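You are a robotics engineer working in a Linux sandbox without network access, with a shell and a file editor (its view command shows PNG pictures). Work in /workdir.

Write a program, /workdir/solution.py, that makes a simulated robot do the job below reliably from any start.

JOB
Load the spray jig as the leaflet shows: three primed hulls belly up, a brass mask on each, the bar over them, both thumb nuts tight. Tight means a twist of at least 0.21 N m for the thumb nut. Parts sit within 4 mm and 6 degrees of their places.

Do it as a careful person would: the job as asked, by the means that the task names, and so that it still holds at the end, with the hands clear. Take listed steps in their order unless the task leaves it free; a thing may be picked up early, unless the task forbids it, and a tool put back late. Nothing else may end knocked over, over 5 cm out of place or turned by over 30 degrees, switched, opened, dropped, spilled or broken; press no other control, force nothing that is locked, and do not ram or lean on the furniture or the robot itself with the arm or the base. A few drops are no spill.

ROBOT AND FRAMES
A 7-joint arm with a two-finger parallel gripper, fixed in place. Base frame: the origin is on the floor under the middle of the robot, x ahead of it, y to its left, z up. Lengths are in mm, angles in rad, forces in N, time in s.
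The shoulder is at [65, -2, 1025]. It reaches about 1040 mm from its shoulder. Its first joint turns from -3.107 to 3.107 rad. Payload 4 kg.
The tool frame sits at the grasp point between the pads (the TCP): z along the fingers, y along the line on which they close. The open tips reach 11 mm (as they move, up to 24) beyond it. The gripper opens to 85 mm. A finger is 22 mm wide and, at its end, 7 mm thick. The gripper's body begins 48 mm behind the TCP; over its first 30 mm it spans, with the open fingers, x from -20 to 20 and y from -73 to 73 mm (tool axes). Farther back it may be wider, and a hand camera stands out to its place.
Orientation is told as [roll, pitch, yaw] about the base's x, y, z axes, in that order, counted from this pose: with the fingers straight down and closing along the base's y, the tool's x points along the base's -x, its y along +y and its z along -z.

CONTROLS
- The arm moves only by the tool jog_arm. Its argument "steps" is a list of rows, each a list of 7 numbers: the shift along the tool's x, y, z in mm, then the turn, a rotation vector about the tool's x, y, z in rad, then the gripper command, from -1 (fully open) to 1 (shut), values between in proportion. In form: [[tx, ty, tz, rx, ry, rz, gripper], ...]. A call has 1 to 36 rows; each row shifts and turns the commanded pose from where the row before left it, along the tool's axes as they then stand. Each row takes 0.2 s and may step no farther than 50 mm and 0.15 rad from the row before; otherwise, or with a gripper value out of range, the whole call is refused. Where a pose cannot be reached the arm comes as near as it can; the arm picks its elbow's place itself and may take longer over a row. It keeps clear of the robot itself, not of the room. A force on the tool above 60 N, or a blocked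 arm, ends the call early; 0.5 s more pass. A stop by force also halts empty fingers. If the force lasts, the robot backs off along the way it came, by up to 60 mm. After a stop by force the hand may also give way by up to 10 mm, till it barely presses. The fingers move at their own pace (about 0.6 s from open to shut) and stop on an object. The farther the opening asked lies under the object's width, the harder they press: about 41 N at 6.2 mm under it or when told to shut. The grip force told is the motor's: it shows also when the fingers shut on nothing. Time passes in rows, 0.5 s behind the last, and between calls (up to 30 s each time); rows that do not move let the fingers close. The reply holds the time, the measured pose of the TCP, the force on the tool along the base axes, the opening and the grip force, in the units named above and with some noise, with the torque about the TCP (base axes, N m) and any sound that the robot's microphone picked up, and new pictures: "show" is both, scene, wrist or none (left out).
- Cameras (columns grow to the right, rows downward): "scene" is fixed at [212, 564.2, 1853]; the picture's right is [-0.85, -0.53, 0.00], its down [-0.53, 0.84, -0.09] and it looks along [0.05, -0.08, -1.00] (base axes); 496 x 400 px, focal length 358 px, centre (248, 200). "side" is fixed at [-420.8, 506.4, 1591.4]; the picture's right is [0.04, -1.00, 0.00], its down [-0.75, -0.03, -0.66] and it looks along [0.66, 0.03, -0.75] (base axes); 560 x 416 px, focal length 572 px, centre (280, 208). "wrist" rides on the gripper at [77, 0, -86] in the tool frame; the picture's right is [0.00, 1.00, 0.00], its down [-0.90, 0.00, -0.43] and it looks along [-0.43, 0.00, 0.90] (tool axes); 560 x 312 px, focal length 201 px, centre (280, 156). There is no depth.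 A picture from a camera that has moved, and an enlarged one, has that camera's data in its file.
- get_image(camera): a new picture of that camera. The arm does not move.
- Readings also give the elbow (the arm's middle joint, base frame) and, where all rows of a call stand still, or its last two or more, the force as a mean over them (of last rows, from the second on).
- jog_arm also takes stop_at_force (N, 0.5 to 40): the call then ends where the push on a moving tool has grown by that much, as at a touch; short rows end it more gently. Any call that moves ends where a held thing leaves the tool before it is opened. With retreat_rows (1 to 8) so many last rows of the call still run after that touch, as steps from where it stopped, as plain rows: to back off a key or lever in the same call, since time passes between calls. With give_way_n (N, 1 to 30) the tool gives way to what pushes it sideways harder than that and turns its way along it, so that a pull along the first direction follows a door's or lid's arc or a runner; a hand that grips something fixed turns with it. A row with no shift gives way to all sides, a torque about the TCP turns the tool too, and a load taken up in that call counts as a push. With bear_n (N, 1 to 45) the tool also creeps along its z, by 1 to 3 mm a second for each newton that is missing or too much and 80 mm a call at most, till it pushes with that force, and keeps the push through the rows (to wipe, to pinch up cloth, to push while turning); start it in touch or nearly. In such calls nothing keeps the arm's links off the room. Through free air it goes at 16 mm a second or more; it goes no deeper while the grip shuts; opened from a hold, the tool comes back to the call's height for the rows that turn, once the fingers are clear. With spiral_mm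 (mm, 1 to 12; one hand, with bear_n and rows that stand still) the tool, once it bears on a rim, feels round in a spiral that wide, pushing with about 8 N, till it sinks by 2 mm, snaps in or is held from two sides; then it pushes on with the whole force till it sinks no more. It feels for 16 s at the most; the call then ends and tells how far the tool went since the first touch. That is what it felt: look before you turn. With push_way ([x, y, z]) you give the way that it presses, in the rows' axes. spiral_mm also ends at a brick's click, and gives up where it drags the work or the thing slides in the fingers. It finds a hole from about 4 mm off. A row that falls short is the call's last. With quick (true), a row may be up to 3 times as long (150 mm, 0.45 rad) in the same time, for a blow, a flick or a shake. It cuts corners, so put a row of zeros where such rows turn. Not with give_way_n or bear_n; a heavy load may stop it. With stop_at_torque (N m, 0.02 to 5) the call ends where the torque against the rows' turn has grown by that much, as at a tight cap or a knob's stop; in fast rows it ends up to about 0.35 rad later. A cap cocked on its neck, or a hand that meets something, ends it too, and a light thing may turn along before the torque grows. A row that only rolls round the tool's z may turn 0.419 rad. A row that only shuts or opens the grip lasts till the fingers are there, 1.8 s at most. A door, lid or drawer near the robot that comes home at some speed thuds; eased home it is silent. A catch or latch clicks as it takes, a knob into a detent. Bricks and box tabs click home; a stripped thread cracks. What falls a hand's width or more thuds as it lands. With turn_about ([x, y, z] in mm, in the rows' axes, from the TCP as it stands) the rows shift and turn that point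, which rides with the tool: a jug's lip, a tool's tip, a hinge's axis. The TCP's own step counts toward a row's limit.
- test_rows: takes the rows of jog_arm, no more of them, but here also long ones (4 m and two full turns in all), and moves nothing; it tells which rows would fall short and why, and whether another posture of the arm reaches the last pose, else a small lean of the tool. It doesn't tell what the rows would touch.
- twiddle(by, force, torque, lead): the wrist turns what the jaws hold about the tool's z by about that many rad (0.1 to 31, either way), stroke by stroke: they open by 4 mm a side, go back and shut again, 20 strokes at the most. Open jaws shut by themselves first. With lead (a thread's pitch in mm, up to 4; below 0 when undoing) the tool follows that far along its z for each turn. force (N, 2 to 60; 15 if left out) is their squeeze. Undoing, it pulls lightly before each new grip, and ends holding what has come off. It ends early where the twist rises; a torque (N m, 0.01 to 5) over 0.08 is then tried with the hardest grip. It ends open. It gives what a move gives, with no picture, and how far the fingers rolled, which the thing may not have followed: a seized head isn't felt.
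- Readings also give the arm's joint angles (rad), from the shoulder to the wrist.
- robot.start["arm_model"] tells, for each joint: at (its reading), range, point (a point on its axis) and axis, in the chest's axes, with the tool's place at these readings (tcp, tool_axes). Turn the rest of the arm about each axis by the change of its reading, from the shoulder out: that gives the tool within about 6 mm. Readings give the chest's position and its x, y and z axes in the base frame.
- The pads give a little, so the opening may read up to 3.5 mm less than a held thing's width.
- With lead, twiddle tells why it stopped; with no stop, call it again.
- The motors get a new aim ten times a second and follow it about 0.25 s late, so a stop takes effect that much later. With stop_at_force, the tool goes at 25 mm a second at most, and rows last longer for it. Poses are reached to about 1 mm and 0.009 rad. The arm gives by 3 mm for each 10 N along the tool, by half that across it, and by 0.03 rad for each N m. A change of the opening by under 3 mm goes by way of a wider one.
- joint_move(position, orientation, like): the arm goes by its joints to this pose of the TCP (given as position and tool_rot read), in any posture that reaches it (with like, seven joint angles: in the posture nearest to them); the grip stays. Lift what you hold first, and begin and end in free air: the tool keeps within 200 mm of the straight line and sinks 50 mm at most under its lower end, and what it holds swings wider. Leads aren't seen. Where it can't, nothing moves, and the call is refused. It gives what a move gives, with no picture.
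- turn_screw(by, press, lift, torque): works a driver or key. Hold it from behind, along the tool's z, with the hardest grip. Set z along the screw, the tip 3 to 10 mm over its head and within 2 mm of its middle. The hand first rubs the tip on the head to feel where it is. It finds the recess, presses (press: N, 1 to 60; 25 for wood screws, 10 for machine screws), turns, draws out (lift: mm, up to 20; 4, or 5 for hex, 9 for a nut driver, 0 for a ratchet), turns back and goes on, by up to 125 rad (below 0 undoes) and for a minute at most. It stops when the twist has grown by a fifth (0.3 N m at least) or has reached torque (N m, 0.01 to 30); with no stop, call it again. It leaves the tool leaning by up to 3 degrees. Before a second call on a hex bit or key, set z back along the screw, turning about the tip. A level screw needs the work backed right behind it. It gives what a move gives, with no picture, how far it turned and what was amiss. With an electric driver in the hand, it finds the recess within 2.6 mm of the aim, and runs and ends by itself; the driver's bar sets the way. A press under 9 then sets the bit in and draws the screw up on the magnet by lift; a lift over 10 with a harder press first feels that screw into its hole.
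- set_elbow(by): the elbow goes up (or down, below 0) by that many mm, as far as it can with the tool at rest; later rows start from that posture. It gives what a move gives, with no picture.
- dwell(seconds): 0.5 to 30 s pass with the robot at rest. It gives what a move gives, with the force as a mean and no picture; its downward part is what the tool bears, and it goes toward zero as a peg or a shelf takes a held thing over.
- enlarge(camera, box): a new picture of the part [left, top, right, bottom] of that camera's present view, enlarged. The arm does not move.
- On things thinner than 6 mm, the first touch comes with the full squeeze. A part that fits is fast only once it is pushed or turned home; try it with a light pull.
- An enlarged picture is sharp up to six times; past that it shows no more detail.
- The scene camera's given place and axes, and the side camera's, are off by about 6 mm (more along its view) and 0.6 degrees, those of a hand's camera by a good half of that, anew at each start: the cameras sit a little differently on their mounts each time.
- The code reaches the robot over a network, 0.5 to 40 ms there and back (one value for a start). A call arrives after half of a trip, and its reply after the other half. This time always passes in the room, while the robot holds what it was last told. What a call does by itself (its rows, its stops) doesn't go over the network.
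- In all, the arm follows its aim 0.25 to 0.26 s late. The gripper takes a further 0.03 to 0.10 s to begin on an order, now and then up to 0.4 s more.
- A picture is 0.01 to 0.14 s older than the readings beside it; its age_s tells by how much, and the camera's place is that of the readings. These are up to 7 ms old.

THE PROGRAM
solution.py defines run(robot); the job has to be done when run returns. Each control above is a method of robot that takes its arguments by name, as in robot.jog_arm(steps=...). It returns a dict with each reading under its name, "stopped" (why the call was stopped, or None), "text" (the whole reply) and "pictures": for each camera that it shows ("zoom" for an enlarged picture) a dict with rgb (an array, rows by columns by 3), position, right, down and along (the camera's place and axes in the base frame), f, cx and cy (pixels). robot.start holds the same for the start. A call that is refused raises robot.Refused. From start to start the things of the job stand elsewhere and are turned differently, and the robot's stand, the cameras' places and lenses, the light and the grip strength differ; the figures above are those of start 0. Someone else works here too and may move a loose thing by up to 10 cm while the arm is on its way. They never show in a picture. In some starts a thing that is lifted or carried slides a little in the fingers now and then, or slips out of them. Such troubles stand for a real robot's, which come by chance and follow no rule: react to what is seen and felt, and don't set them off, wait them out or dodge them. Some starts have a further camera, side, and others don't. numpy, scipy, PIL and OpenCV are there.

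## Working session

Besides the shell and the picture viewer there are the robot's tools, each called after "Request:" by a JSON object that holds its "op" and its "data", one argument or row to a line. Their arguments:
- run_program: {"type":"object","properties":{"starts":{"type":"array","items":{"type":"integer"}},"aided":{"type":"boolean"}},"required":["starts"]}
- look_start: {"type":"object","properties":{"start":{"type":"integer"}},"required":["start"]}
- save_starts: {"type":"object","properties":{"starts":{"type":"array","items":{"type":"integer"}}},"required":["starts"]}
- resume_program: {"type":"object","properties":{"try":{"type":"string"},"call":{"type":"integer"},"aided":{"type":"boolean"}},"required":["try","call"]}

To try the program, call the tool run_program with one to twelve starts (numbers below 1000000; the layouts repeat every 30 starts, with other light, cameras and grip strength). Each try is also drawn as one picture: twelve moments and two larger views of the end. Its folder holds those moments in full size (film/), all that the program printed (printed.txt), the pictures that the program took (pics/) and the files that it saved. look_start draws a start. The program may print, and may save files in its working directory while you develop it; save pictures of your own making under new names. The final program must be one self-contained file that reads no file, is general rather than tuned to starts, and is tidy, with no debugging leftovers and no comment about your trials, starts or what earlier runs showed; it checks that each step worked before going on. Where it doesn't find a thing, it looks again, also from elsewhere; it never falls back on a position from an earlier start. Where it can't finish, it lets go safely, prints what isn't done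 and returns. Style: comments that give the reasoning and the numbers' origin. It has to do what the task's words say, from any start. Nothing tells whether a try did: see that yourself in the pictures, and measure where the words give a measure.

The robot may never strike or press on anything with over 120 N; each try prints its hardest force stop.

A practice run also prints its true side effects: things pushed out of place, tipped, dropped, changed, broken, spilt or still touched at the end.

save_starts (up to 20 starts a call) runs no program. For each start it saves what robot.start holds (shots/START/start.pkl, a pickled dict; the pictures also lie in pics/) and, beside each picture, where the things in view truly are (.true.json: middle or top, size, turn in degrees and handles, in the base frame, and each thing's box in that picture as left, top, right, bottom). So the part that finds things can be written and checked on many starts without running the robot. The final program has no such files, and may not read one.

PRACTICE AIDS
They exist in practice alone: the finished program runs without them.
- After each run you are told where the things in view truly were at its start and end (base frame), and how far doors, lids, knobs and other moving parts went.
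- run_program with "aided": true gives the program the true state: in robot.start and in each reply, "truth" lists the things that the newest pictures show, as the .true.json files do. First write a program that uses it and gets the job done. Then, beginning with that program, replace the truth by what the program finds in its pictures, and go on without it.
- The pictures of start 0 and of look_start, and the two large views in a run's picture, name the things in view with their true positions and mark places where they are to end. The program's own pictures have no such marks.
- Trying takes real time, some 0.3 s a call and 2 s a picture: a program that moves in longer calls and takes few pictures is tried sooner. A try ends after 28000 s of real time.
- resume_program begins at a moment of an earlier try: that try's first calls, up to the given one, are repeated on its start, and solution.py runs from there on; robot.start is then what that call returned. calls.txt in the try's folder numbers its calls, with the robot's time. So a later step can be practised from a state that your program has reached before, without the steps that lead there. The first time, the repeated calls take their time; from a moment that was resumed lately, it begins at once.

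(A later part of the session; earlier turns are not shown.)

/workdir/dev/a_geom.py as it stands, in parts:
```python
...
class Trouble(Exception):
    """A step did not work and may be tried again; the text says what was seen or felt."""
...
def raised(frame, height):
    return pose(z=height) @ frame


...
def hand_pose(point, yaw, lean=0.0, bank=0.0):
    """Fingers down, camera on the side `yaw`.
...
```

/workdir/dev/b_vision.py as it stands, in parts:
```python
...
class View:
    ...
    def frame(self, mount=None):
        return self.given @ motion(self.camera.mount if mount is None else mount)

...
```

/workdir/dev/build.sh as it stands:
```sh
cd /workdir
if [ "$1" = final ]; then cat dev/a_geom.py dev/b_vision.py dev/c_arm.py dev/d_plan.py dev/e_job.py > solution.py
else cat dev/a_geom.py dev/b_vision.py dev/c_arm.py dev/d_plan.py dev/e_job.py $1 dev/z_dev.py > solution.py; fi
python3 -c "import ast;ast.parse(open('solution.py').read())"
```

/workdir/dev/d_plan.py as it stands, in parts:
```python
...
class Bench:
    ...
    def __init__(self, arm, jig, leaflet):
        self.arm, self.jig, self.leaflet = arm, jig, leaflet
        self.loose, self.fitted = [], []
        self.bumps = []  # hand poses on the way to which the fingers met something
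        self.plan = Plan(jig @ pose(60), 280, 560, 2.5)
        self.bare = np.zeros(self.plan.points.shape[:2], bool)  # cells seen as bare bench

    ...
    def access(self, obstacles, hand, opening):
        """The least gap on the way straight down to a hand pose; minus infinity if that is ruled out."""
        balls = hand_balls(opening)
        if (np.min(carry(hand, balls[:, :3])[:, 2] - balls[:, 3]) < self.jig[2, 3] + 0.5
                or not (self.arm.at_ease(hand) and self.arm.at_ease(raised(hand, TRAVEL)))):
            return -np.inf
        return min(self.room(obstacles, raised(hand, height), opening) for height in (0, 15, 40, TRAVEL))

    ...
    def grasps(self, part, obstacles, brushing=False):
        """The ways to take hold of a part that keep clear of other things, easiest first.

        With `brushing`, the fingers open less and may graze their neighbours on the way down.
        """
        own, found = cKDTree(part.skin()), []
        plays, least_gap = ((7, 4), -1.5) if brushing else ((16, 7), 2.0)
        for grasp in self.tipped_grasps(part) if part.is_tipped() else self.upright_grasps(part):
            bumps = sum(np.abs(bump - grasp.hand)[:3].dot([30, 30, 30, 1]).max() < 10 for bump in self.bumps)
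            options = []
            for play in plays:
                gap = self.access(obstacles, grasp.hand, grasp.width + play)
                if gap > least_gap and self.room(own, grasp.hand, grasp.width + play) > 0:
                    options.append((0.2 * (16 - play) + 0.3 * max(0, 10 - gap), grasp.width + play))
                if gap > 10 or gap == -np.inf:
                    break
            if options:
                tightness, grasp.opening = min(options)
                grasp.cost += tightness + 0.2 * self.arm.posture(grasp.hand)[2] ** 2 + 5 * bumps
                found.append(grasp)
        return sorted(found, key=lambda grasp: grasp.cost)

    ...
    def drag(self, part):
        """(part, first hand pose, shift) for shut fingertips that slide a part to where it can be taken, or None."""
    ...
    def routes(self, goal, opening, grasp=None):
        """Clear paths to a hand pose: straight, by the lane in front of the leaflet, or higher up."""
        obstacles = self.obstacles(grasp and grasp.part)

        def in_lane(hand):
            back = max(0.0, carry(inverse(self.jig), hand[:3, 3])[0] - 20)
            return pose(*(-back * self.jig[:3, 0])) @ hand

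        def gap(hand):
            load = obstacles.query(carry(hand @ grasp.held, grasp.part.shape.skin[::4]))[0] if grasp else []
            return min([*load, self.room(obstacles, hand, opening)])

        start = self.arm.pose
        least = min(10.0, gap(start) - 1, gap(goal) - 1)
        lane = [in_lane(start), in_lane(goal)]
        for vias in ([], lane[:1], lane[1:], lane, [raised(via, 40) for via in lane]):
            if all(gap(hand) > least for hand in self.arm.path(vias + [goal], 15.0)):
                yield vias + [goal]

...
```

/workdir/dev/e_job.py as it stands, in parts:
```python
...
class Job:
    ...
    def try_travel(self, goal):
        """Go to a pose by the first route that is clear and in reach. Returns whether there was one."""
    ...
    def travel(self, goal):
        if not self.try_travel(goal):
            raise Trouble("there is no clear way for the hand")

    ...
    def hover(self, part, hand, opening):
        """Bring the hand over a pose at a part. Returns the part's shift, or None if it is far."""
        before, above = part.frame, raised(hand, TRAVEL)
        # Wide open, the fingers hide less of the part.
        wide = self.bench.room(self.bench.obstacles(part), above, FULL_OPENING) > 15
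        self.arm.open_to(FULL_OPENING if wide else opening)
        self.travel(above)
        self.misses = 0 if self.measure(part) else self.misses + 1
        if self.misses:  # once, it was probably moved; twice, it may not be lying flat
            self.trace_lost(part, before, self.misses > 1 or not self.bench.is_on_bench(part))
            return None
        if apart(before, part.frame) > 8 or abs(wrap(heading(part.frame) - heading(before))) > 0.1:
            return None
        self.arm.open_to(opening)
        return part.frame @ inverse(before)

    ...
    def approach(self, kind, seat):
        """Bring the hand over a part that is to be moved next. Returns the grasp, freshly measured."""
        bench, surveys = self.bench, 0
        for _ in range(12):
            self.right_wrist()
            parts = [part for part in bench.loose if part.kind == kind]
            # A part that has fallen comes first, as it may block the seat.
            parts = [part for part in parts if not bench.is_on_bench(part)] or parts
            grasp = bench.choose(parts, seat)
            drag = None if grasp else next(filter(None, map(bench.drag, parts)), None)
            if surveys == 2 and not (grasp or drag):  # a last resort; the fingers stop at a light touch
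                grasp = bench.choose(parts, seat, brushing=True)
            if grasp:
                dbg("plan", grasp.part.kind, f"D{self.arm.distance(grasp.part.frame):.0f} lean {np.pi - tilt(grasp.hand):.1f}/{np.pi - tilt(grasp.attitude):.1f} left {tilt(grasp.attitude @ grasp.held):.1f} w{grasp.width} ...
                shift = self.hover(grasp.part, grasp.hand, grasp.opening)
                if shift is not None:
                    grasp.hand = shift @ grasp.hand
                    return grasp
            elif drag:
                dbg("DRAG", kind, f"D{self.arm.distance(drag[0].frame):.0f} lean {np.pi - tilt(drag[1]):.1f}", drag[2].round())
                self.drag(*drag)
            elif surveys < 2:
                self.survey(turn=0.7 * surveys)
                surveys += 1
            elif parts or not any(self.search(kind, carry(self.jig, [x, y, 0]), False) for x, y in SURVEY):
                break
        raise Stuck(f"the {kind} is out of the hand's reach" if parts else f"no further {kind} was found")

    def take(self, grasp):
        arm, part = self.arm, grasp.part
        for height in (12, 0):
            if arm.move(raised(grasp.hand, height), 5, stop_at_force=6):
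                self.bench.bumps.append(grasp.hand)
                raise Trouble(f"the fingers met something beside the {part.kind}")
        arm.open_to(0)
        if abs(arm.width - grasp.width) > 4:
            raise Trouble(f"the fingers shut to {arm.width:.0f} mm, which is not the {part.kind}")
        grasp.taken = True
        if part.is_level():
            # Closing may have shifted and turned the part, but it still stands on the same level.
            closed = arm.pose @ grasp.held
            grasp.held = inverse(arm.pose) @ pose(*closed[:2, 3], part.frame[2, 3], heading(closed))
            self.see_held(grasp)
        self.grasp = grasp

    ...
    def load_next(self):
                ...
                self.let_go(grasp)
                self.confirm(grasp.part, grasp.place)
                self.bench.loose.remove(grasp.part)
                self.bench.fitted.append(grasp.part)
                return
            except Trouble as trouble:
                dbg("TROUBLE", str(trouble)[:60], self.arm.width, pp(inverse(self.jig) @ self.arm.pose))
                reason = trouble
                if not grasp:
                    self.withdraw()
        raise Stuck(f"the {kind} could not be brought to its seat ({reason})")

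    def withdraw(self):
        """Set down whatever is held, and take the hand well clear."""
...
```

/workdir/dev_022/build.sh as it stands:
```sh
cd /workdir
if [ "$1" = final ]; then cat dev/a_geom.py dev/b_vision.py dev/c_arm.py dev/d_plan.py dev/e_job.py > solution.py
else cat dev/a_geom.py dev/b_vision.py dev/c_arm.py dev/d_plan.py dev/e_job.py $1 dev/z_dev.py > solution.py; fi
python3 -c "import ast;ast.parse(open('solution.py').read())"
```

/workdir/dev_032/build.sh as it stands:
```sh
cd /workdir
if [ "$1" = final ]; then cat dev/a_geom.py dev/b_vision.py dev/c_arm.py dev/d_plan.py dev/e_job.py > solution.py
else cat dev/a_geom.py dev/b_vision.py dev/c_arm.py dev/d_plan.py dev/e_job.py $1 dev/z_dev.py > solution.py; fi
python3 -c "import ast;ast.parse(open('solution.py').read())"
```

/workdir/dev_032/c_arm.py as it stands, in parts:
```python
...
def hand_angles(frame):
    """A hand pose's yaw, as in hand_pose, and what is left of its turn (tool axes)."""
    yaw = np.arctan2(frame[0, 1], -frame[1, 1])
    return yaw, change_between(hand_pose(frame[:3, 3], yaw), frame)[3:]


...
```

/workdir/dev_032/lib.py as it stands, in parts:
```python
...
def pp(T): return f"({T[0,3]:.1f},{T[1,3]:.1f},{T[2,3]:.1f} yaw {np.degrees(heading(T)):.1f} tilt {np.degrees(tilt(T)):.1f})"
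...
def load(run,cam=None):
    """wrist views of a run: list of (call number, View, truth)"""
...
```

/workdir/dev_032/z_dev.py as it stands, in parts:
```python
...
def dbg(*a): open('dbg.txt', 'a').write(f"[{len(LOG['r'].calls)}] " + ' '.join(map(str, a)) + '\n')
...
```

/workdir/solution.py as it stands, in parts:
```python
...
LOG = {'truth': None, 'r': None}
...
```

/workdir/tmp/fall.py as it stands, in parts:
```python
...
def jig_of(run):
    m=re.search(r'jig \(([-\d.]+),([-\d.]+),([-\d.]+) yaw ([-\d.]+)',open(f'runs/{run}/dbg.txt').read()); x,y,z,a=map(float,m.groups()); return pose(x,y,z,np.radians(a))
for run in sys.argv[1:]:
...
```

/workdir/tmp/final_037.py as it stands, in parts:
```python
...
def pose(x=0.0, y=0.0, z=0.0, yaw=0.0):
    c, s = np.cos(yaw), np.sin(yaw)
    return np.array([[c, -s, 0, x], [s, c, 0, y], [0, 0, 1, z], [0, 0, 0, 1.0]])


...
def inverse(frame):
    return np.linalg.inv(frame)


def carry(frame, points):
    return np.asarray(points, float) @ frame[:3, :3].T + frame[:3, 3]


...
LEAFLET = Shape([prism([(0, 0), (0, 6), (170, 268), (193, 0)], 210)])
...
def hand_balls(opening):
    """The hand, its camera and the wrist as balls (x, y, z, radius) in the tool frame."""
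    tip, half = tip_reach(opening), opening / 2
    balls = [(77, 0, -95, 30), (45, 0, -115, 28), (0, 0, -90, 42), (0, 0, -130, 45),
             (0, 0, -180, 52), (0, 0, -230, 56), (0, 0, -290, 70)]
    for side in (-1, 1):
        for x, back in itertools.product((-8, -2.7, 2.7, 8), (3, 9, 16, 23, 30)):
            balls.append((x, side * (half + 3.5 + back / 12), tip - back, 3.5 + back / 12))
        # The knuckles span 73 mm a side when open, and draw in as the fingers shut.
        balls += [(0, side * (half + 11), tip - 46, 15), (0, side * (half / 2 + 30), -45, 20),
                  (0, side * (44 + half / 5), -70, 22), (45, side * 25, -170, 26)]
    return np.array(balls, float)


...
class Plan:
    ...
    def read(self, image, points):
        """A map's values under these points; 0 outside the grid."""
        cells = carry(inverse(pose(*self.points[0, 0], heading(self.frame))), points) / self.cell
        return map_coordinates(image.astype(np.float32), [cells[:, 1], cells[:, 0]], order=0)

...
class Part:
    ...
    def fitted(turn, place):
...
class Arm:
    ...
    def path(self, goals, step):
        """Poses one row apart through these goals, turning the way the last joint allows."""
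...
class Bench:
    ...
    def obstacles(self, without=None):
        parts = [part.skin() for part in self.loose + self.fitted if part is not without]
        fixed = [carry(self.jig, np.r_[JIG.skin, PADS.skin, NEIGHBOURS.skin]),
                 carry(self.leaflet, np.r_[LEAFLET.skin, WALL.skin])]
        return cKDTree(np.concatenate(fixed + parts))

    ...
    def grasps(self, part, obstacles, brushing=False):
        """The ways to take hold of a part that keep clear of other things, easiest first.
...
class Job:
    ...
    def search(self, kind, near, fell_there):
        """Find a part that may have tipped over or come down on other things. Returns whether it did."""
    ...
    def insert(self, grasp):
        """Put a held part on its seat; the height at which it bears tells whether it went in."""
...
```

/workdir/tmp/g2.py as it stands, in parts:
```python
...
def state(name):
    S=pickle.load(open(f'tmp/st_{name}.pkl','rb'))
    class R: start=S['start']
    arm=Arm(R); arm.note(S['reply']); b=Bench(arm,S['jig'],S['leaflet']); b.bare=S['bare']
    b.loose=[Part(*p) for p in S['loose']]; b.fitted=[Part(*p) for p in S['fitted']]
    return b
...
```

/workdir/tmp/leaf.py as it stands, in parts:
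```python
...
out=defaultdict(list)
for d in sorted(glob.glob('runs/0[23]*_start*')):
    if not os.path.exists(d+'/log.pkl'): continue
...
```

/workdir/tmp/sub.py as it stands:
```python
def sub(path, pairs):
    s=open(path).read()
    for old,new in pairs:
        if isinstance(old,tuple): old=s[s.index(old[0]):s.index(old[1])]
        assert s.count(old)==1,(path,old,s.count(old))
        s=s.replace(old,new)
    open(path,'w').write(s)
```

```bash
cd /workdir && cat tmp/g2.py | head -30; cat tmp/replay.py | head -40; cat > tmp/g8.py <<'E'
import sys; sys.path.insert(0,'.')
import pickle,numpy as np
exec(open('tmp/final_037.py').read())
start,calls=pickle.load(open('runs/039_start103/log.pkl','rb'))
jig=pose(424.3,396,740,np.radians(45)); leaf=jig@pose(116)
L=cKDTree(carry(leaf,np.r_[LEAFLET.skin]))
for i in (137,141,142,157,158,159):
    r=calls[i-1][2]
    if 'position' not in r: continue
    H=pose(*r['position']); H[:3,:3]=Rotation.from_euler('xyz',r['tool_rot']).as_matrix()*[-1,1,-1]
    b=hand_balls(r['width']); d,j=L.query(carry(H,b[:,:3])); g=d-b[:,3]; o=np.argsort(g)[:4]
    print(i,r['width'],[(b[k].round().tolist(),round(g[k],1),carry(inverse(H),L.data[j[k]]).round().tolist()) for k in o],r['joint angles'])
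E
python3 tmp/g8.py
```

```text
import sys; sys.path.insert(0,'dev')
from lib import *
def state(name):
    S=pickle.load(open(f'tmp/st_{name}.pkl','rb'))
    class R: start=S['start']
    arm=Arm(R); arm.note(S['reply']); b=Bench(arm,S['jig'],S['leaflet']); b.bare=S['bare']
    b.loose=[Part(*p) for p in S['loose']]; b.fitted=[Part(*p) for p in S['fitted']]
    return b
if __name__=='__main__':
    ims=[]
    for name in ('034_start320_218','034_start310_487'):
        b=state(name); p=b.loose[-1]; print([ (q.kind,pp(inverse(b.jig)@q.frame)) for q in b.loose], b.arm.distance(b.jig), b.arm.distance(p.frame))
        ob=b.obstacles(p); gs=b.grasps(p,ob); print(len(gs),[(pp(inverse(b.jig)@g.hand),g.opening) for g in gs[:4]])
        print(b.to_rest(gs,ob))
        room=cv2.distanceTransform(b.bare.astype(np.uint8),cv2.DIST_L2,5)*b.plan.cell
        im=np.repeat(np.clip(b.bare*60+room*3,0,255).astype(np.uint8)[...,None],3,2)
        dist=np.linalg.norm(b.plan.points[...,:2]-b.arm.shoulder[:2],axis=-1)
        im[(abs(dist-420)<1.5)|(abs(dist-660)<1.5)]=(0,0,255)
        ims.append(cv2.resize(np.ascontiguousarray(im.transpose(1,0,2)[::-1,::-1]),None,fx=1.5,fy=1.5))
    sheet(ims,2)
"""replay a dev run offline up to call n; returns the job's state as plain data"""
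import sys,pickle,glob,os,cv2,numpy as np
class Halt(BaseException): pass
def replay(run,n):
    d=f'/workdir/runs/{run}'; start,calls=pickle.load(open(d+'/log.pkl','rb'))
    src=open(d+'/solution.py').read(); src=src[:src.index('class Logged:')]
    G={}; exec(src,G); G['dbg']=lambda *a:None
    files=sorted([f for f in glob.glob(d+'/pics/*.png') if not f.split('/')[-1].startswith('000_')],key=lambda f:int(f.split('/')[-1].split('_')[0]))
    class R:
        class Refused(Exception): pass
        def __init__(s): s.start=start; s.calls=[]; s.k=0
        def __getattr__(s,name):
            def call(**k):
                if len(s.calls)>=n: raise Halt
                nm,args,r=calls[len(s.calls)]; s.calls.append(0); assert nm==name,(len(s.calls),nm,name)
                if isinstance(r,tuple): raise s.Refused(r[1])
                r=dict(r); pics={}
                for c,p in r['pictures'].items(): pics[c]=dict(p,rgb=cv2.imread(files[s.k])[...,::-1].copy()); s.k+=1
                r['pictures']=pics; return r
            return call
    r=R(); G['LOG']['r']=r; jobs=[]
    init=G['Job'].__init__
    def i2(self,robot): init(self,robot); jobs.append(self)
    G['Job'].__init__=i2
    try: G['run'](r)
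    except Halt: pass
    j=jobs[0]; b=j.bench
    return dict(start=start,jig=j.jig,leaflet=b.leaflet,bare=b.bare,loose=[(p.kind,p.frame) for p in b.loose],fitted=[(p.kind,p.frame) for p in b.fitted],reply=j.arm.reply)
if __name__=='__main__':
    pickle.dump(replay(sys.argv[1],int(sys.argv[2])),open(f'/workdir/tmp/st_{sys.argv[1]}_{sys.argv[2]}.pkl','wb'))
137 85.2 [([0.0, 53.0, -70.0, 22.0], np.float64(16.5), [-32.0, 70.0, -83.0]), ([0.0, 0.0, -90.0, 42.0], np.float64(26.4), [-41.0, 54.0, -81.0]), ([0.0, 51.0, -45.0, 20.0], np.float64(27.9), [-41.0, 69.0, -61.0]), ([0.0, 0.0, -130.0, 45.0], np.float64(33.6), [-26.0, 68.0, -100.0])] [1.002, 1.309, -0.576, 0.353, 0.283, 1.237, 0.771]
141 57.4 [([0.0, 0.0, -130.0, 45.0], np.float64(5.6), [-27.0, 42.0, -122.0]), ([0.0, 0.0, -90.0, 42.0], np.float64(10.6), [-43.0, 28.0, -103.0]), ([0.0, 50.0, -70.0, 22.0], np.float64(15.8), [-32.0, 65.0, -84.0]), ([0.0, 0.0, -180.0, 52.0], np.float64(16.7), [-8.0, 59.0, -145.0])] [0.97, 1.356, -0.572, 0.473, 0.279, 1.084, 0.785]
142 57.4 [([0.0, 0.0, -130.0, 45.0], np.float64(3.7), [-30.0, 38.0, -127.0]), ([0.0, 0.0, -180.0, 52.0], np.float64(11.5), [-11.0, 55.0, -151.0]), ([0.0, 0.0, -90.0, 42.0], np.float64(12.2), [-45.0, 25.0, -108.0]), ([0.0, 50.0, -70.0, 22.0], np.float64(17.8), [-35.0, 64.0, -83.0])] [0.984, 1.379, -0.564, 0.445, 0.283, 1.093, 0.784]
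157 57.3 [([0.0, 0.0, -180.0, 52.0], np.float64(91.7), [-68.0, 123.0, -152.0]), ([0.0, 0.0, -130.0, 45.0], np.float64(94.3), [-85.0, 111.0, -133.0]), ([0.0, 50.0, -70.0, 22.0], np.float64(97.3), [-91.0, 115.0, -110.0]), ([0.0, 0.0, -90.0, 42.0], np.float64(101.1), [-101.0, 98.0, -115.0])] [1.126, 1.339, -0.475, 0.489, 0.276, 1.011, 0.515]
158 57.3 [([0.0, 0.0, -180.0, 52.0], np.float64(87.3), [-68.0, 120.0, -156.0]), ([0.0, 0.0, -130.0, 45.0], np.float64(91.2), [-88.0, 104.0, -134.0]), ([0.0, 0.0, -230.0, 56.0], np.float64(96.0), [-47.0, 135.0, -179.0]), ([0.0, 50.0, -70.0, 22.0], np.float64(96.4), [-92.0, 114.0, -109.0])] [1.124, 1.351, -0.473, 0.496, 0.276, 0.993, 0.517]
159 41.1 [([0.0, 0.0, -180.0, 52.0], np.float64(87.3), [-68.0, 119.0, -156.0]), ([0.0, 0.0, -130.0, 45.0], np.float64(91.2), [-88.0, 104.0, -133.0]), ([0.0, 0.0, -230.0, 56.0], np.float64(96.0), [-47.0, 135.0, -179.0]), ([0.0, 48.0, -70.0, 22.0], np.float64(97.3), [-92.0, 114.0, -109.0])] [1.124, 1.351, -0.473, 0.494, 0.276, 0.993, 0.517]
```

```bash
cd /workdir && cat > tmp/g9.py <<'E'
import sys,pickle,glob,os,re,numpy as np
from multiprocessing import Pool
src=open('tmp/final_037.py').read()
variants={'old':src,'new':src.replace('(0, 0, -130, 45)','(0, 0, -130, 52)')}
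runs={}
for d in sorted(glob.glob('runs/0[23]*_start*')):
    if os.path.exists(d+'/log.pkl') and os.path.exists(d+'/dbg.txt') and 'leaflet (' in open(d+'/dbg.txt').read(): runs.setdefault(int(d.split('start')[1])%30,[]).append(d)
def one(l):
    for d in runs[l][::-1]:
        start,calls=pickle.load(open(d+'/log.pkl','rb'))
        ts=[t for t in start.get('truth') or [] if t['name'].split()[-1] in('hull','mask','bar','nut')]
        if len(ts)==9: break
    else: return f'{l} no truth'
    txt=open(d+'/dbg.txt').read(); res={}
    for name,s in variants.items():
        G={}; exec(s,G); pose=G['pose']
        f=lambda key:(lambda m:pose(*map(float,m.groups()[:3]),np.radians(float(m.group(4)))))(re.search(key+r' \(([-\d.]+),([-\d.]+),([-\d.]+) yaw ([-\d.]+)',txt))
        jig=f('jig'); leaf=jig@f('leaflet')
        class R: pass
        R.start=start; b=G['Bench'](G['Arm'](R),jig,leaf)
        b.loose=[G['Part'](t['name'].split()[-1],pose(*t['centre'][:2],jig[2,3],np.radians(t['yaw']))) for t in ts]
        res[name]=[]
        for p in b.loose:
            g=b.grasps(p,b.obstacles(p)); res[name].append((p.kind,len(g),round(g[0].cost,1) if g else None))
        for kind,seat in G['STEPS']:
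            p=G['Part'](kind,jig@seat); b.loose=[]; g=b.grasps(p,b.obstacles(p)); res[name].append(('seat '+kind,len(g),round(g[0].cost,1) if g else None)); b.fitted.append(p)
    return f"{l} "+str([(a[0],a[1:],c[1:]) for a,c in zip(res['old'],res['new']) if a[2]!=c[2]]).replace('np.float64','')
with Pool(4) as P:
    for r in P.imap(one,sorted(runs)): print(r,flush=True)
E
time python3 tmp/g9.py
```

```text
0 no truth
1 []
2 []
3 []
4 []
5 no truth
Still running in the background as job /tmp/bash_jobs.1000/fe1d06258d97 (pid 10893).
```

```bash
cat /tmp/bash_jobs.1000/fe1d06258d97/stdout /tmp/bash_jobs.1000/fe1d06258d97/stderr; nproc; top -bn1 | head -15
```

```text
0 no truth
1 []
2 []
3 []
4 []
5 no truth
6 []
2
top - 07:06:32 up 12:27,  0 users,  load average: 4.02, 4.00, 3.20
Tasks: 80 total, 5 running, 75 sleep, 0 d-sleep, 0 stopped, 0 zombie
%Cpu(s): 95.7 us,  4.3 sy,  0.0 ni,  0.0 id,  0.0 wa,  0.0 hi,  0.0 si,  0.0 st 
MiB Mem :   3987.3 total,   3186.5 free,    742.8 used,    303.0 buff/cache     
MiB Swap:      0.0 total,      0.0 free,      0.0 used.   3244.4 avail Mem 

  PID USER      PR  NI    VIRT    RES    SHR S  %CPU  %MEM     TIME+ COMMAND
10898 agent     20   0  542388 148196  48576 R  50.6   3.6   9:45.00 python3.13
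10899 agent     20   0  540604 146264  48596 R  50.6   3.6   9:45.47 python3.13
10900 agent     20   0  527252 133280  48492 R  50.6   3.3   9:46.57 python3.13
10901 agent     20   0  540140 145648  48536 R  46.0   3.6   9:45.92 python3.13
  440 root      20   0   23460  17700   5480 S   4.6   0.4  13:57.16 python3.13
11110 agent     20   0    8484   5620   3368 R   4.6   0.1   0:00.01 top
    1 root      10 -10   68984  14220   9972 S   0.0   0.3   6:50.58 process_a+
    2 root      20   0       0      0      0 S   0.0   0.0   0:00.01 kthreadd
```

```bash
cd /workdir && kill -- -$(cat /tmp/bash_jobs.1000/fe1d06258d97/pid); python3 - <<'E'
s=open('tmp/g9.py').read()
a=s.index("        for kind,seat in G['STEPS']"); b=s.index("    return f\"{l} \"+")
s=s[:a]+s[b:]
s=s.replace("        for p in b.loose:\n","        for p in [p for p in b.loose if (lambda q:q[0]>-10 and abs(q[1])<340)(G['carry'](G['inverse'](leaf),p.frame[:3,3]))]:\n")
s=s.replace("Pool(4)","Pool(2)").replace("if a[2]!=c[2]]","]")
open('tmp/g9.py','w').write(s)
E
time OMP_NUM_THREADS=1 OPENBLAS_NUM_THREADS=1 timeout 550 python3 tmp/g9.py
```

```text
0 no truth
1 [('hull', (0, None), (0, None)), ('mask', (184, (1.2)), (184, (1.2)))]
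2 [('hull', (37, (0.8)), (37, (0.8))), ('mask', (1, (14.5)), (1, (14.5)))]
3 [('hull', (1, (10.4)), (1, (10.4)))]
4 [('mask', (331, (0.0)), (329, (0.0))), ('mask', (201, (0.1)), (198, (0.1)))]
5 no truth
6 [('mask', (86, (3.6)), (86, (3.6)))]
7 [('hull', (0, None), (0, None))]
8 [('mask', (152, (2.3)), (152, (2.3)))]
9 []
10 [('hull', (23, (2.7)), (23, (2.7)))]
11 [('mask', (107, (3.5)), (107, (3.5)))]
12 [('hull', (36, (0.0)), (36, (0.0))), ('mask', (48, (5.5)), (48, (5.5)))]
13 [('hull', (2, (6.5)), (0, None))]
14 [('hull', (0, None), (0, None)), ('mask', (233, (0.5)), (230, (0.5)))]
15 [('mask', (28, (8.1)), (28, (8.1)))]
16 [('mask', (182, (0.2)), (182, (0.2))), ('nut', (251, (0.0)), (248, (0.0)))]
17 [('hull', (37, (1.8)), (37, (1.8))), ('mask', (224, (0.0)), (223, (0.0)))]
18 []
19 [('hull', (0, None), (0, None))]
20 []
21 no truth
22 [('mask', (22, (8.1)), (22, (8.1)))]
23 [('hull', (0, None), (0, None)), ('mask', (273, (0.0)), (271, (0.0)))]
24 [('hull', (3, (6.0)), (3, (6.0))), ('mask', (12, (8.7)), (12, (8.7)))]
25 [('hull', (27, (3.8)), (27, (3.8))), ('mask', (243, (0.1)), (242, (0.1)))]
26 [('hull', (33, (4.1)), (33, (4.1))), ('mask', (187, (1.0)), (185, (1.0)))]
27 [('hull', (0, None), (0, None))]
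28 [('mask', (245, (0.0)), (242, (0.0)))]
29 []
real	0m45.739s
user	1m25.147s
sys	0m1.055s
```

```bash
cd /workdir && python3 - <<'E'
import sys; sys.path.insert(0,'tmp')
from sub import sub
sub('dev/a_geom.py',[("(0, 0, -130, 45)","(0, 0, -130, 52)")])
E
sh dev/build.sh; export OMP_NUM_THREADS=1; python3 tmp/replay.py 039_start103 134 && python3 - <<'E'
import sys,time; sys.path.insert(0,'tmp'); sys.argv=sys.argv[:1]
from g2 import *
b=state('039_start103_134'); p=[q for q in b.loose if q.kind=='hull'][0]
t=time.time(); print(b.grasps(p,b.obstacles(p))); d=b.drag(p); print(time.time()-t)
print(pp(inverse(b.jig)@d[1]),d[2],b.access(b.obstacles(p),d[1],0))
E
```

```text
[]
1.522071361541748
(200.3,301.3,40.8 yaw 23.7 tilt 157.1) [ -9.08606538 -23.29041468  -0.        ] 18.095896262940634
```

```bash
cd /workdir && cat dev/y_many.py && sh dev/build.sh dev/y_many.py
```

```text
# ======== development: drop parts on purpose
import zlib
_run_path = Job.run_path
DROP = {'rng': None, 'n': Counter()}
def run_path(self, path, **options):
    if DROP['rng'] is None: DROP['rng'] = np.random.default_rng(zlib.crc32(str(self.robot.start['position']).encode()) + SEED)
    g, rng = self.grasp, DROP['rng']
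    if g and g.final and DROP['n'][len(self.bench.fitted)] < LIMIT[g.part.kind]:
        far = apart(path[0], path[-1]) > 20
        down = path[-1][2, 3] < path[0][2, 3] - 3 and not far
        if far and rng.random() < 0.8 or down:
            DROP['n'][len(self.bench.fitted)] += 1
            k = max(2, int(len(path) * (rng.uniform(0.65, 1.05) if far else rng.uniform(0, 1))))
            rows = self.arm.rows(path[:k + 1])[:35]
            rows[-1][6] = float(1 - 2 * (GRIPS[g.part.kind][0] + 8) / 85)
            self.arm.jog(rows + [[0, 0, 0, 0, 0, 0, rows[-1][6]]]); self.arm.open_to(0)
            dbg('DROP', g.part.kind, pp(inverse(self.jig) @ self.arm.pose @ g.held))
            raise Trouble('dropped')
    return _run_path(self, path, **options)
Job.run_path = run_path
SEED = 11
LIMIT = {'hull': 2, 'mask': 2, 'bar': 1, 'nut': 1}
```

Request:
{"op": "run_program", "data": {
  "starts": [340,349,343,334],
  "aided": true
}}

```text
start 340: the program ran to its end; ended at 2576 s after 1140 calls; force stops 0; side effects: none; picture: runs/040_start340/film.png
truly, at the start (base frame, mm): primed hull middle [71.0, 638.0, 749.0], turned 82.0 degrees; brass belly mask middle [501.0, 162.0, 761.0], turned -55.0 degrees; primed hull middle [146.0, 507.0, 749.0], turned -30.0 degrees; brass belly mask middle [631.0, 147.0, 761.0], turned -120.0 degrees; primed hull middle [256.0, 762.0, 749.0], turned 62.0 degrees; brass belly mask middle [524.0, 237.0, 761.0], turned 145.0 degrees; clamp bar middle [273.0, 304.0, 745.0], turned -48.0 degrees; thumb nut middle [341.0, 525.0, 749.0], turned -92.0 degrees; thumb nut middle [418.0, 216.0, 749.0], turned -135.0 degrees
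truly, at the end (base frame, mm): primed hull middle [400.0, 350.0, 761.0], turned 45.0 degrees; brass belly mask middle [354.0, 396.0, 774.0], turned 45.0 degrees; primed hull middle [354.0, 397.0, 761.0], turned 45.0 degrees; brass belly mask middle [400.0, 349.0, 774.0], turned -135.0 degrees; primed hull middle [307.0, 443.0, 761.0], turned 45.0 degrees; brass belly mask middle [306.0, 443.0, 774.0], turned 45.0 degrees; clamp bar middle [354.0, 396.0, 778.0], turned -45.0 degrees; thumb nut middle [272.0, 478.0, 792.0], turned 155.0 degrees; thumb nut middle [436.0, 314.0, 792.0], turned 95.0 degrees; spray jig leaflet middle [516.0, 541.0, 873.0], turned -45.0 degrees
The jig is loaded and both nuts are tight.
cpu 688

start 349: the program ran to its end; ended at 1256 s after 780 calls; force stops 0; side effects: none; picture: runs/040_start349/film.png
truly, at the start (base frame, mm): primed hull middle [119.0, 645.0, 749.0], turned -158.0 degrees; brass belly mask middle [544.0, 415.0, 761.0], turned -60.0 degrees; primed hull middle [237.0, 716.0, 749.0], turned 151.0 degrees; brass belly mask middle [504.0, 265.0, 761.0], turned 72.0 degrees; primed hull middle [294.0, 854.0, 749.0], turned 6.0 degrees; brass belly mask middle [657.0, 375.0, 761.0], turned 62.0 degrees; clamp bar middle [251.0, 499.0, 745.0], turned -51.0 degrees; thumb nut middle [348.0, 338.0, 749.0], turned -170.0 degrees; thumb nut middle [453.0, 356.0, 749.0], turned -15.0 degrees; folded green t-shirt middle [622.0, -69.0, 792.0], turned -45.0 degrees
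truly, at the end (base frame, mm): primed hull middle [401.0, 491.0, 761.0], turned 45.0 degrees; brass belly mask middle [427.0, 567.0, 758.0], turned 29.0 degrees; primed hull middle [354.0, 539.0, 761.0], turned 45.0 degrees; brass belly mask middle [504.0, 265.0, 761.0], turned 72.0 degrees; primed hull middle [307.0, 585.0, 761.0], turned 45.0 degrees; brass belly mask middle [657.0, 375.0, 761.0], turned 62.0 degrees; clamp bar middle [251.0, 499.0, 745.0], turned -51.0 degrees; thumb nut middle [348.0, 338.0, 749.0], turned -170.0 degrees; thumb nut middle [453.0, 356.0, 749.0], turned -15.0 degrees; spray jig leaflet middle [543.0, 654.0, 873.0], turned -46.0 degrees
Not done: the mask could not be brought to its seat (there is no clear way for the hand). Still to fit: {'mask': 3, 'bar': 1, 'nut': 2}.
cpu 312

start 343: the program ran to its end; ended at 2791 s after 1269 calls; force stops 0; side effects: none; picture: runs/040_start343/film.png
truly, at the start (base frame, mm): primed hull middle [109.0, 571.0, 749.0], turned 8.0 degrees; brass belly mask middle [743.0, 180.0, 761.0], turned -164.0 degrees; primed hull middle [281.0, 596.0, 749.0], turned -44.0 degrees; brass belly mask middle [605.0, 150.0, 761.0], turned -11.0 degrees; primed hull middle [353.0, 749.0, 749.0], turned 110.0 degrees; brass belly mask middle [611.0, 262.0, 761.0], turned -36.0 degrees; clamp bar middle [356.0, 296.0, 745.0], turned -64.0 degrees; thumb nut middle [205.0, 451.0, 749.0], turned 119.0 degrees; thumb nut middle [551.0, 242.0, 749.0], turned -176.0 degrees; side slide middle [33.0, 681.0, 750.0], turned -40.0 degrees
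truly, at the end (base frame, mm): primed hull middle [424.0, 397.0, 761.0], turned 45.0 degrees; brass belly mask middle [471.0, 349.0, 774.0], turned -135.0 degrees; primed hull middle [471.0, 349.0, 761.0], turned 45.0 degrees; brass belly mask middle [424.0, 396.0, 774.0], turned 45.0 degrees; primed hull middle [378.0, 442.0, 761.0], turned 45.0 degrees; brass belly mask middle [378.0, 443.0, 774.0], turned -135.0 degrees; clamp bar middle [425.0, 396.0, 778.0], turned -45.0 degrees; thumb nut middle [342.0, 478.0, 792.0], turned 38.0 degrees; thumb nut middle [506.0, 314.0, 792.0], turned -89.0 degrees; spray jig leaflet middle [575.0, 547.0, 873.0], turned -45.0 degrees
The jig is loaded and both nuts are tight.
cpu 638

start 334: the program ran to its end; ended at 2840 s after 1278 calls; force stops 0; side effects: none; picture: runs/040_start334/film.png
truly, at the start (base frame, mm): primed hull middle [1.0, 637.0, 749.0], turned 134.0 degrees; brass belly mask middle [429.0, 188.0, 761.0], turned -23.0 degrees; primed hull middle [178.0, 629.0, 749.0], turned 119.0 degrees; brass belly mask middle [588.0, 269.0, 761.0], turned -40.0 degrees; primed hull middle [185.0, 811.0, 749.0], turned -24.0 degrees; brass belly mask middle [643.0, 354.0, 761.0], turned -13.0 degrees; clamp bar middle [203.0, 400.0, 745.0], turned -55.0 degrees; thumb nut middle [104.0, 569.0, 749.0], turned 96.0 degrees; thumb nut middle [510.0, 227.0, 749.0], turned 63.0 degrees
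truly, at the end (base frame, mm): primed hull middle [318.0, 432.0, 761.0], turned 45.0 degrees; brass belly mask middle [272.0, 478.0, 774.0], turned -135.0 degrees; primed hull middle [366.0, 385.0, 761.0], turned 45.0 degrees; brass belly mask middle [318.0, 432.0, 774.0], turned 45.0 degrees; primed hull middle [272.0, 478.0, 761.0], turned 45.0 degrees; brass belly mask middle [365.0, 385.0, 774.0], turned -135.0 degrees; clamp bar middle [318.0, 432.0, 778.0], turned -45.0 degrees; thumb nut middle [236.0, 513.0, 792.0], turned -20.0 degrees; thumb nut middle [400.0, 349.0, 792.0], turned -72.0 degrees; spray jig leaflet middle [454.0, 585.0, 873.0], turned -48.0 degrees
The jig is loaded and both nuts are tight.
cpu 679
```

```bash
cd /workdir; grep -n "DROP" runs/040_start349/dbg.txt | tail -2; n=$(grep -n "DROP" runs/040_start349/dbg.txt | tail -1 | cut -d: -f1); tail -n +$n runs/040_start349/dbg.txt | cut -c1-170 | sed 's/np.float64//g' | head -24; python3 - <<'E'
import pickle,numpy as np
start,calls=pickle.load(open('runs/040_start349/log.pkl','rb'))
for i,(n,k,r) in enumerate(calls):
    if n=='test_rows' and i>len(calls)-12: print(i+1,len(k['steps']),r['text'][:420] if isinstance(r,dict) else r)
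E
```

```text
92:[422] DROP hull (-11.3,86.0,75.0 yaw 4.5 tilt 0.2)
177:[656] DROP mask (16.3,-37.0,74.8 yaw 142.7 tilt 0.3)
[656] DROP mask (16.3,-37.0,74.8 yaw 142.7 tilt 0.3)
[656] TROUBLE dropped 0.2 (16.4,-35.8,123.3 yaw 53.5 tilt 179.9)
[674] search mask 3 [30. 36.  0.] ('(72.6,-46.8,33.5 yaw -16.3 tilt 134.9)', (0.93), '(0.4 -0.5 0.6 yaw 0 tilt 135)')
[674] plan mask D672 lean 0.8/0.6 left 1.0 w1.7 cost 12.5 False
[676] cannot follow 1
[677] cannot follow 2
[678] cannot follow 2
[679] cannot follow 3
[680] cannot follow 3
[680] TROUBLE there is no clear way for the hand 85.3 (2.6,-125.9,113.6 yaw 57.7 tilt 145.6)
[682] plan mask D672 lean 0.8/0.6 left 1.0 w1.7 cost 12.5 False
[684] cannot follow 1
[685] cannot follow 2
[686] cannot follow 2
[687] cannot follow 3
[688] cannot follow 3
[688] TROUBLE there is no clear way for the hand 85.3 (-78.4,0.1,221.7 yaw -0.0 tilt 179.7)
[690] plan mask D672 lean 0.8/0.6 left 1.0 w1.7 cost 12.5 False
[692] cannot follow 1
[693] cannot follow 2
[694] cannot follow 2
[695] cannot follow 3
[696] cannot follow 3
[696] TROUBLE there is no clear way for the hand 85.3 (-80.3,0.0,219.5 yaw -0.0 tilt 179.6)
772 29 would fall short: row 14, 15, 16, 17, 18, 19, 20, 21, 22, 23, 24, 25, 26, 28 (row 14: joint 6 at its end (1 is at the shoulder); short by 7.0 mm and 0.105 rad; another posture of the arm reaches the last pose)
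773 30 would fall short: row 15, 16, 17, 18, 19, 20, 21, 22, 23, 24, 25, 26, 27, 29 (row 15: joint 6 at its end (1 is at the shoulder); short by 7.0 mm and 0.105 rad; another posture of the arm reaches the last pose)
774 32 would fall short: row 17, 18, 20 (row 17: joint 6 at its end (1 is at the shoulder); short by 4.0 mm and 0.07 rad; another posture of the arm reaches the last pose)
775 33 would fall short: row 18, 19, 21 (row 18: joint 6 at its end (1 is at the shoulder); short by 4.0 mm and 0.07 rad; another posture of the arm reaches the last pose)
776 34 would fall short: row 18, 19, 20, 22 (row 18: joint 6 at its end (1 is at the shoulder); short by 7.0 mm and 0.122 rad; another posture of the arm reaches the last pose)
777 1 every row is in reach
779 1 every row is in reach
```

```bash
cd /workdir && python3 - <<'E'
import sys; sys.path.insert(0,'tmp')
from sub import sub
sub('dev/d_plan.py',[
("        self.bumps = []  # hand poses on the way to which the fingers met something\n",
 "        self.failed = []  # hand poses of grasps that went wrong; others are tried first\n"),
("            bumps = sum(np.abs(bump - grasp.hand)[:3].dot([30, 30, 30, 1]).max() < 10 for bump in self.bumps)\n",
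 "            failures = sum(np.abs(hand - grasp.hand)[:3].dot([30, 30, 30, 1]).max() < 10 for hand in self.failed)\n"),
("** 2 + 5 * bumps\n","** 2 + 5 * failures\n"),
("""        for vias in ([], lane[:1], lane[1:], lane, [raised(via, 40) for via in lane]):
""","""        higher = [raised(via, 40) for via in lane]
        # A leaning hand that swings round can run the wrist into its stop; an upright one does not.
        upright = [hand_pose(via[:3, 3], hand_angles(via)[0]) for via in higher]
        for vias in ([], lane[:1], lane[1:], lane, higher, upright):
""")])
sub('dev/e_job.py',[
("""        self.travel(above)
""","""        if not self.try_travel(above):
            self.bench.failed.append(hand)
            raise Trouble(f"the hand has no clear way to the {part.kind}")
"""),
("                self.bench.bumps.append(grasp.hand)\n",""),
("""                if not grasp:
                    self.withdraw()
""","""                if grasp:
                    self.bench.failed.append(grasp.hand)
                else:
                    self.withdraw()
""")])
E
grep -n "bumps" dev/*.py; python3 dev/final.py; sh dev/build.sh dev/y_many.py
```

```text
unused []
undefined []
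unused attrs []
1688 lines; long: []
```

Request:
{"op": "run_program", "data": {
  "starts": [349,355,356,357],
  "aided": true
}}

```text
start 349: the program ran to its end; ended at 3355 s after 1588 calls; force stops 0; side effects: sj knob2 on the floor; picture: runs/041_start349/film.png
truly, at the start (base frame, mm): primed hull middle [119.0, 645.0, 749.0], turned -158.0 degrees; brass belly mask middle [544.0, 415.0, 761.0], turned -60.0 degrees; primed hull middle [237.0, 716.0, 749.0], turned 151.0 degrees; brass belly mask middle [504.0, 265.0, 761.0], turned 72.0 degrees; primed hull middle [294.0, 854.0, 749.0], turned 6.0 degrees; brass belly mask middle [657.0, 375.0, 761.0], turned 62.0 degrees; clamp bar middle [251.0, 499.0, 745.0], turned -51.0 degrees; thumb nut middle [348.0, 338.0, 749.0], turned -170.0 degrees; thumb nut middle [453.0, 356.0, 749.0], turned -15.0 degrees; folded green t-shirt middle [622.0, -69.0, 792.0], turned -45.0 degrees
truly, at the end (base frame, mm): primed hull middle [400.0, 491.0, 761.0], turned 45.0 degrees; brass belly mask middle [307.0, 584.0, 774.0], turned 45.0 degrees; primed hull middle [353.0, 537.0, 761.0], turned 45.0 degrees; brass belly mask middle [353.0, 537.0, 774.0], turned 45.0 degrees; primed hull middle [307.0, 584.0, 761.0], turned 45.0 degrees; brass belly mask middle [400.0, 491.0, 774.0], turned -135.0 degrees; clamp bar middle [354.0, 538.0, 778.0], turned -45.0 degrees; thumb nut middle [436.0, 455.0, 792.0], turned -91.0 degrees; thumb nut middle [76.0, 1234.0, 14.0], turned 130.0 degrees; spray jig leaflet middle [545.0, 656.0, 873.0], turned -46.0 degrees
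Not done: no further nut was found. Still to fit: {'nut': 1}.
cpu 920

start 355: the program ran to its end; ended at 2903 s after 1377 calls; force stops 0; side effects: none; picture: runs/041_start355/film.png
truly, at the start (base frame, mm): primed hull middle [75.0, 604.0, 749.0], turned 93.0 degrees; brass belly mask middle [474.0, 232.0, 761.0], turned 107.0 degrees; primed hull middle [120.0, 682.0, 749.0], turned -46.0 degrees; brass belly mask middle [501.0, 310.0, 761.0], turned -50.0 degrees; primed hull middle [200.0, 795.0, 749.0], turned -124.0 degrees; brass belly mask middle [652.0, 367.0, 761.0], turned 81.0 degrees; clamp bar middle [281.0, 349.0, 745.0], turned 133.0 degrees; thumb nut middle [189.0, 697.0, 749.0], turned -132.0 degrees; thumb nut middle [422.0, 183.0, 749.0], turned -20.0 degrees; side slide middle [-73.0, 787.0, 750.0], turned -40.0 degrees
truly, at the end (base frame, mm): primed hull middle [365.0, 455.0, 761.0], turned 45.0 degrees; brass belly mask middle [318.0, 502.0, 774.0], turned 45.0 degrees; primed hull middle [319.0, 503.0, 761.0], turned 45.0 degrees; brass belly mask middle [272.0, 549.0, 774.0], turned -135.0 degrees; primed hull middle [272.0, 549.0, 761.0], turned 45.0 degrees; brass belly mask middle [365.0, 455.0, 774.0], turned -135.0 degrees; clamp bar middle [318.0, 503.0, 778.0], turned 135.0 degrees; thumb nut middle [400.0, 420.0, 792.0], turned -67.0 degrees; thumb nut middle [3.0, 160.0, 60.0], turned -23.0 degrees; spray jig leaflet middle [472.0, 645.0, 873.0], turned -43.0 degrees
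Not done: no further nut was found. Still to fit: {'nut': 1}.
cpu 791

start 356: the program ran to its end; ended at 2854 s after 1265 calls; force stops 0; side effects: none; picture: runs/041_start356/film.png
truly, at the start (base frame, mm): primed hull middle [175.0, 514.0, 749.0], turned -61.0 degrees; brass belly mask middle [512.0, 169.0, 761.0], turned -150.0 degrees; primed hull middle [151.0, 697.0, 749.0], turned 144.0 degrees; brass belly mask middle [573.0, 268.0, 761.0], turned 160.0 degrees; primed hull middle [331.0, 768.0, 749.0], turned -145.0 degrees; brass belly mask middle [721.0, 267.0, 761.0], turned -69.0 degrees; clamp bar middle [329.0, 330.0, 745.0], turned -36.0 degrees; thumb nut middle [229.0, 582.0, 749.0], turned 74.0 degrees; thumb nut middle [540.0, 100.0, 749.0], turned -54.0 degrees
truly, at the end (base frame, mm): primed hull middle [390.0, 432.0, 761.0], turned 45.0 degrees; brass belly mask middle [389.0, 431.0, 774.0], turned 45.0 degrees; primed hull middle [436.0, 385.0, 761.0], turned 46.0 degrees; brass belly mask middle [342.0, 478.0, 774.0], turned 45.0 degrees; primed hull middle [342.0, 478.0, 761.0], turned 45.0 degrees; brass belly mask middle [436.0, 385.0, 774.0], turned -134.0 degrees; clamp bar middle [389.0, 432.0, 778.0], turned 135.0 degrees; thumb nut middle [307.0, 513.0, 792.0], turned -87.0 degrees; thumb nut middle [471.0, 349.0, 792.0], turned -155.0 degrees; spray jig leaflet middle [545.0, 569.0, 873.0], turned -43.0 degrees
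The jig is loaded and both nuts are tight.
cpu 712

start 357: the program ran to its end; ended at 3539 s after 1599 calls; force stops 0; side effects: none; picture: runs/041_start357/film.png
truly, at the start (base frame, mm): primed hull middle [111.0, 523.0, 749.0], turned 142.0 degrees; brass belly mask middle [489.0, 332.0, 761.0], turned -135.0 degrees; primed hull middle [170.0, 650.0, 749.0], turned 47.0 degrees; brass belly mask middle [523.0, 222.0, 761.0], turned -93.0 degrees; primed hull middle [237.0, 804.0, 749.0], turned -6.0 degrees; brass belly mask middle [609.0, 263.0, 761.0], turned -35.0 degrees; clamp bar middle [274.0, 389.0, 745.0], turned -49.0 degrees; thumb nut middle [241.0, 628.0, 749.0], turned 137.0 degrees; thumb nut middle [422.0, 245.0, 749.0], turned 133.0 degrees; spray jig leaflet middle [492.0, 587.0, 873.0], turned -49.0 degrees
truly, at the end (base frame, mm): primed hull middle [400.0, 420.0, 761.0], turned 45.0 degrees; brass belly mask middle [307.0, 513.0, 774.0], turned 45.0 degrees; primed hull middle [354.0, 467.0, 761.0], turned 45.0 degrees; brass belly mask middle [400.0, 420.0, 774.0], turned 45.0 degrees; primed hull middle [307.0, 514.0, 761.0], turned 45.0 degrees; brass belly mask middle [353.0, 467.0, 774.0], turned -135.0 degrees; clamp bar middle [353.0, 467.0, 778.0], turned -45.0 degrees; thumb nut middle [272.0, 549.0, 792.0], turned -27.0 degrees; thumb nut middle [436.0, 385.0, 792.0], turned 26.0 degrees; spray jig leaflet middle [492.0, 587.0, 873.0], turned -49.0 degrees
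The jig is loaded and both nuts are tight.
cpu 1007
```

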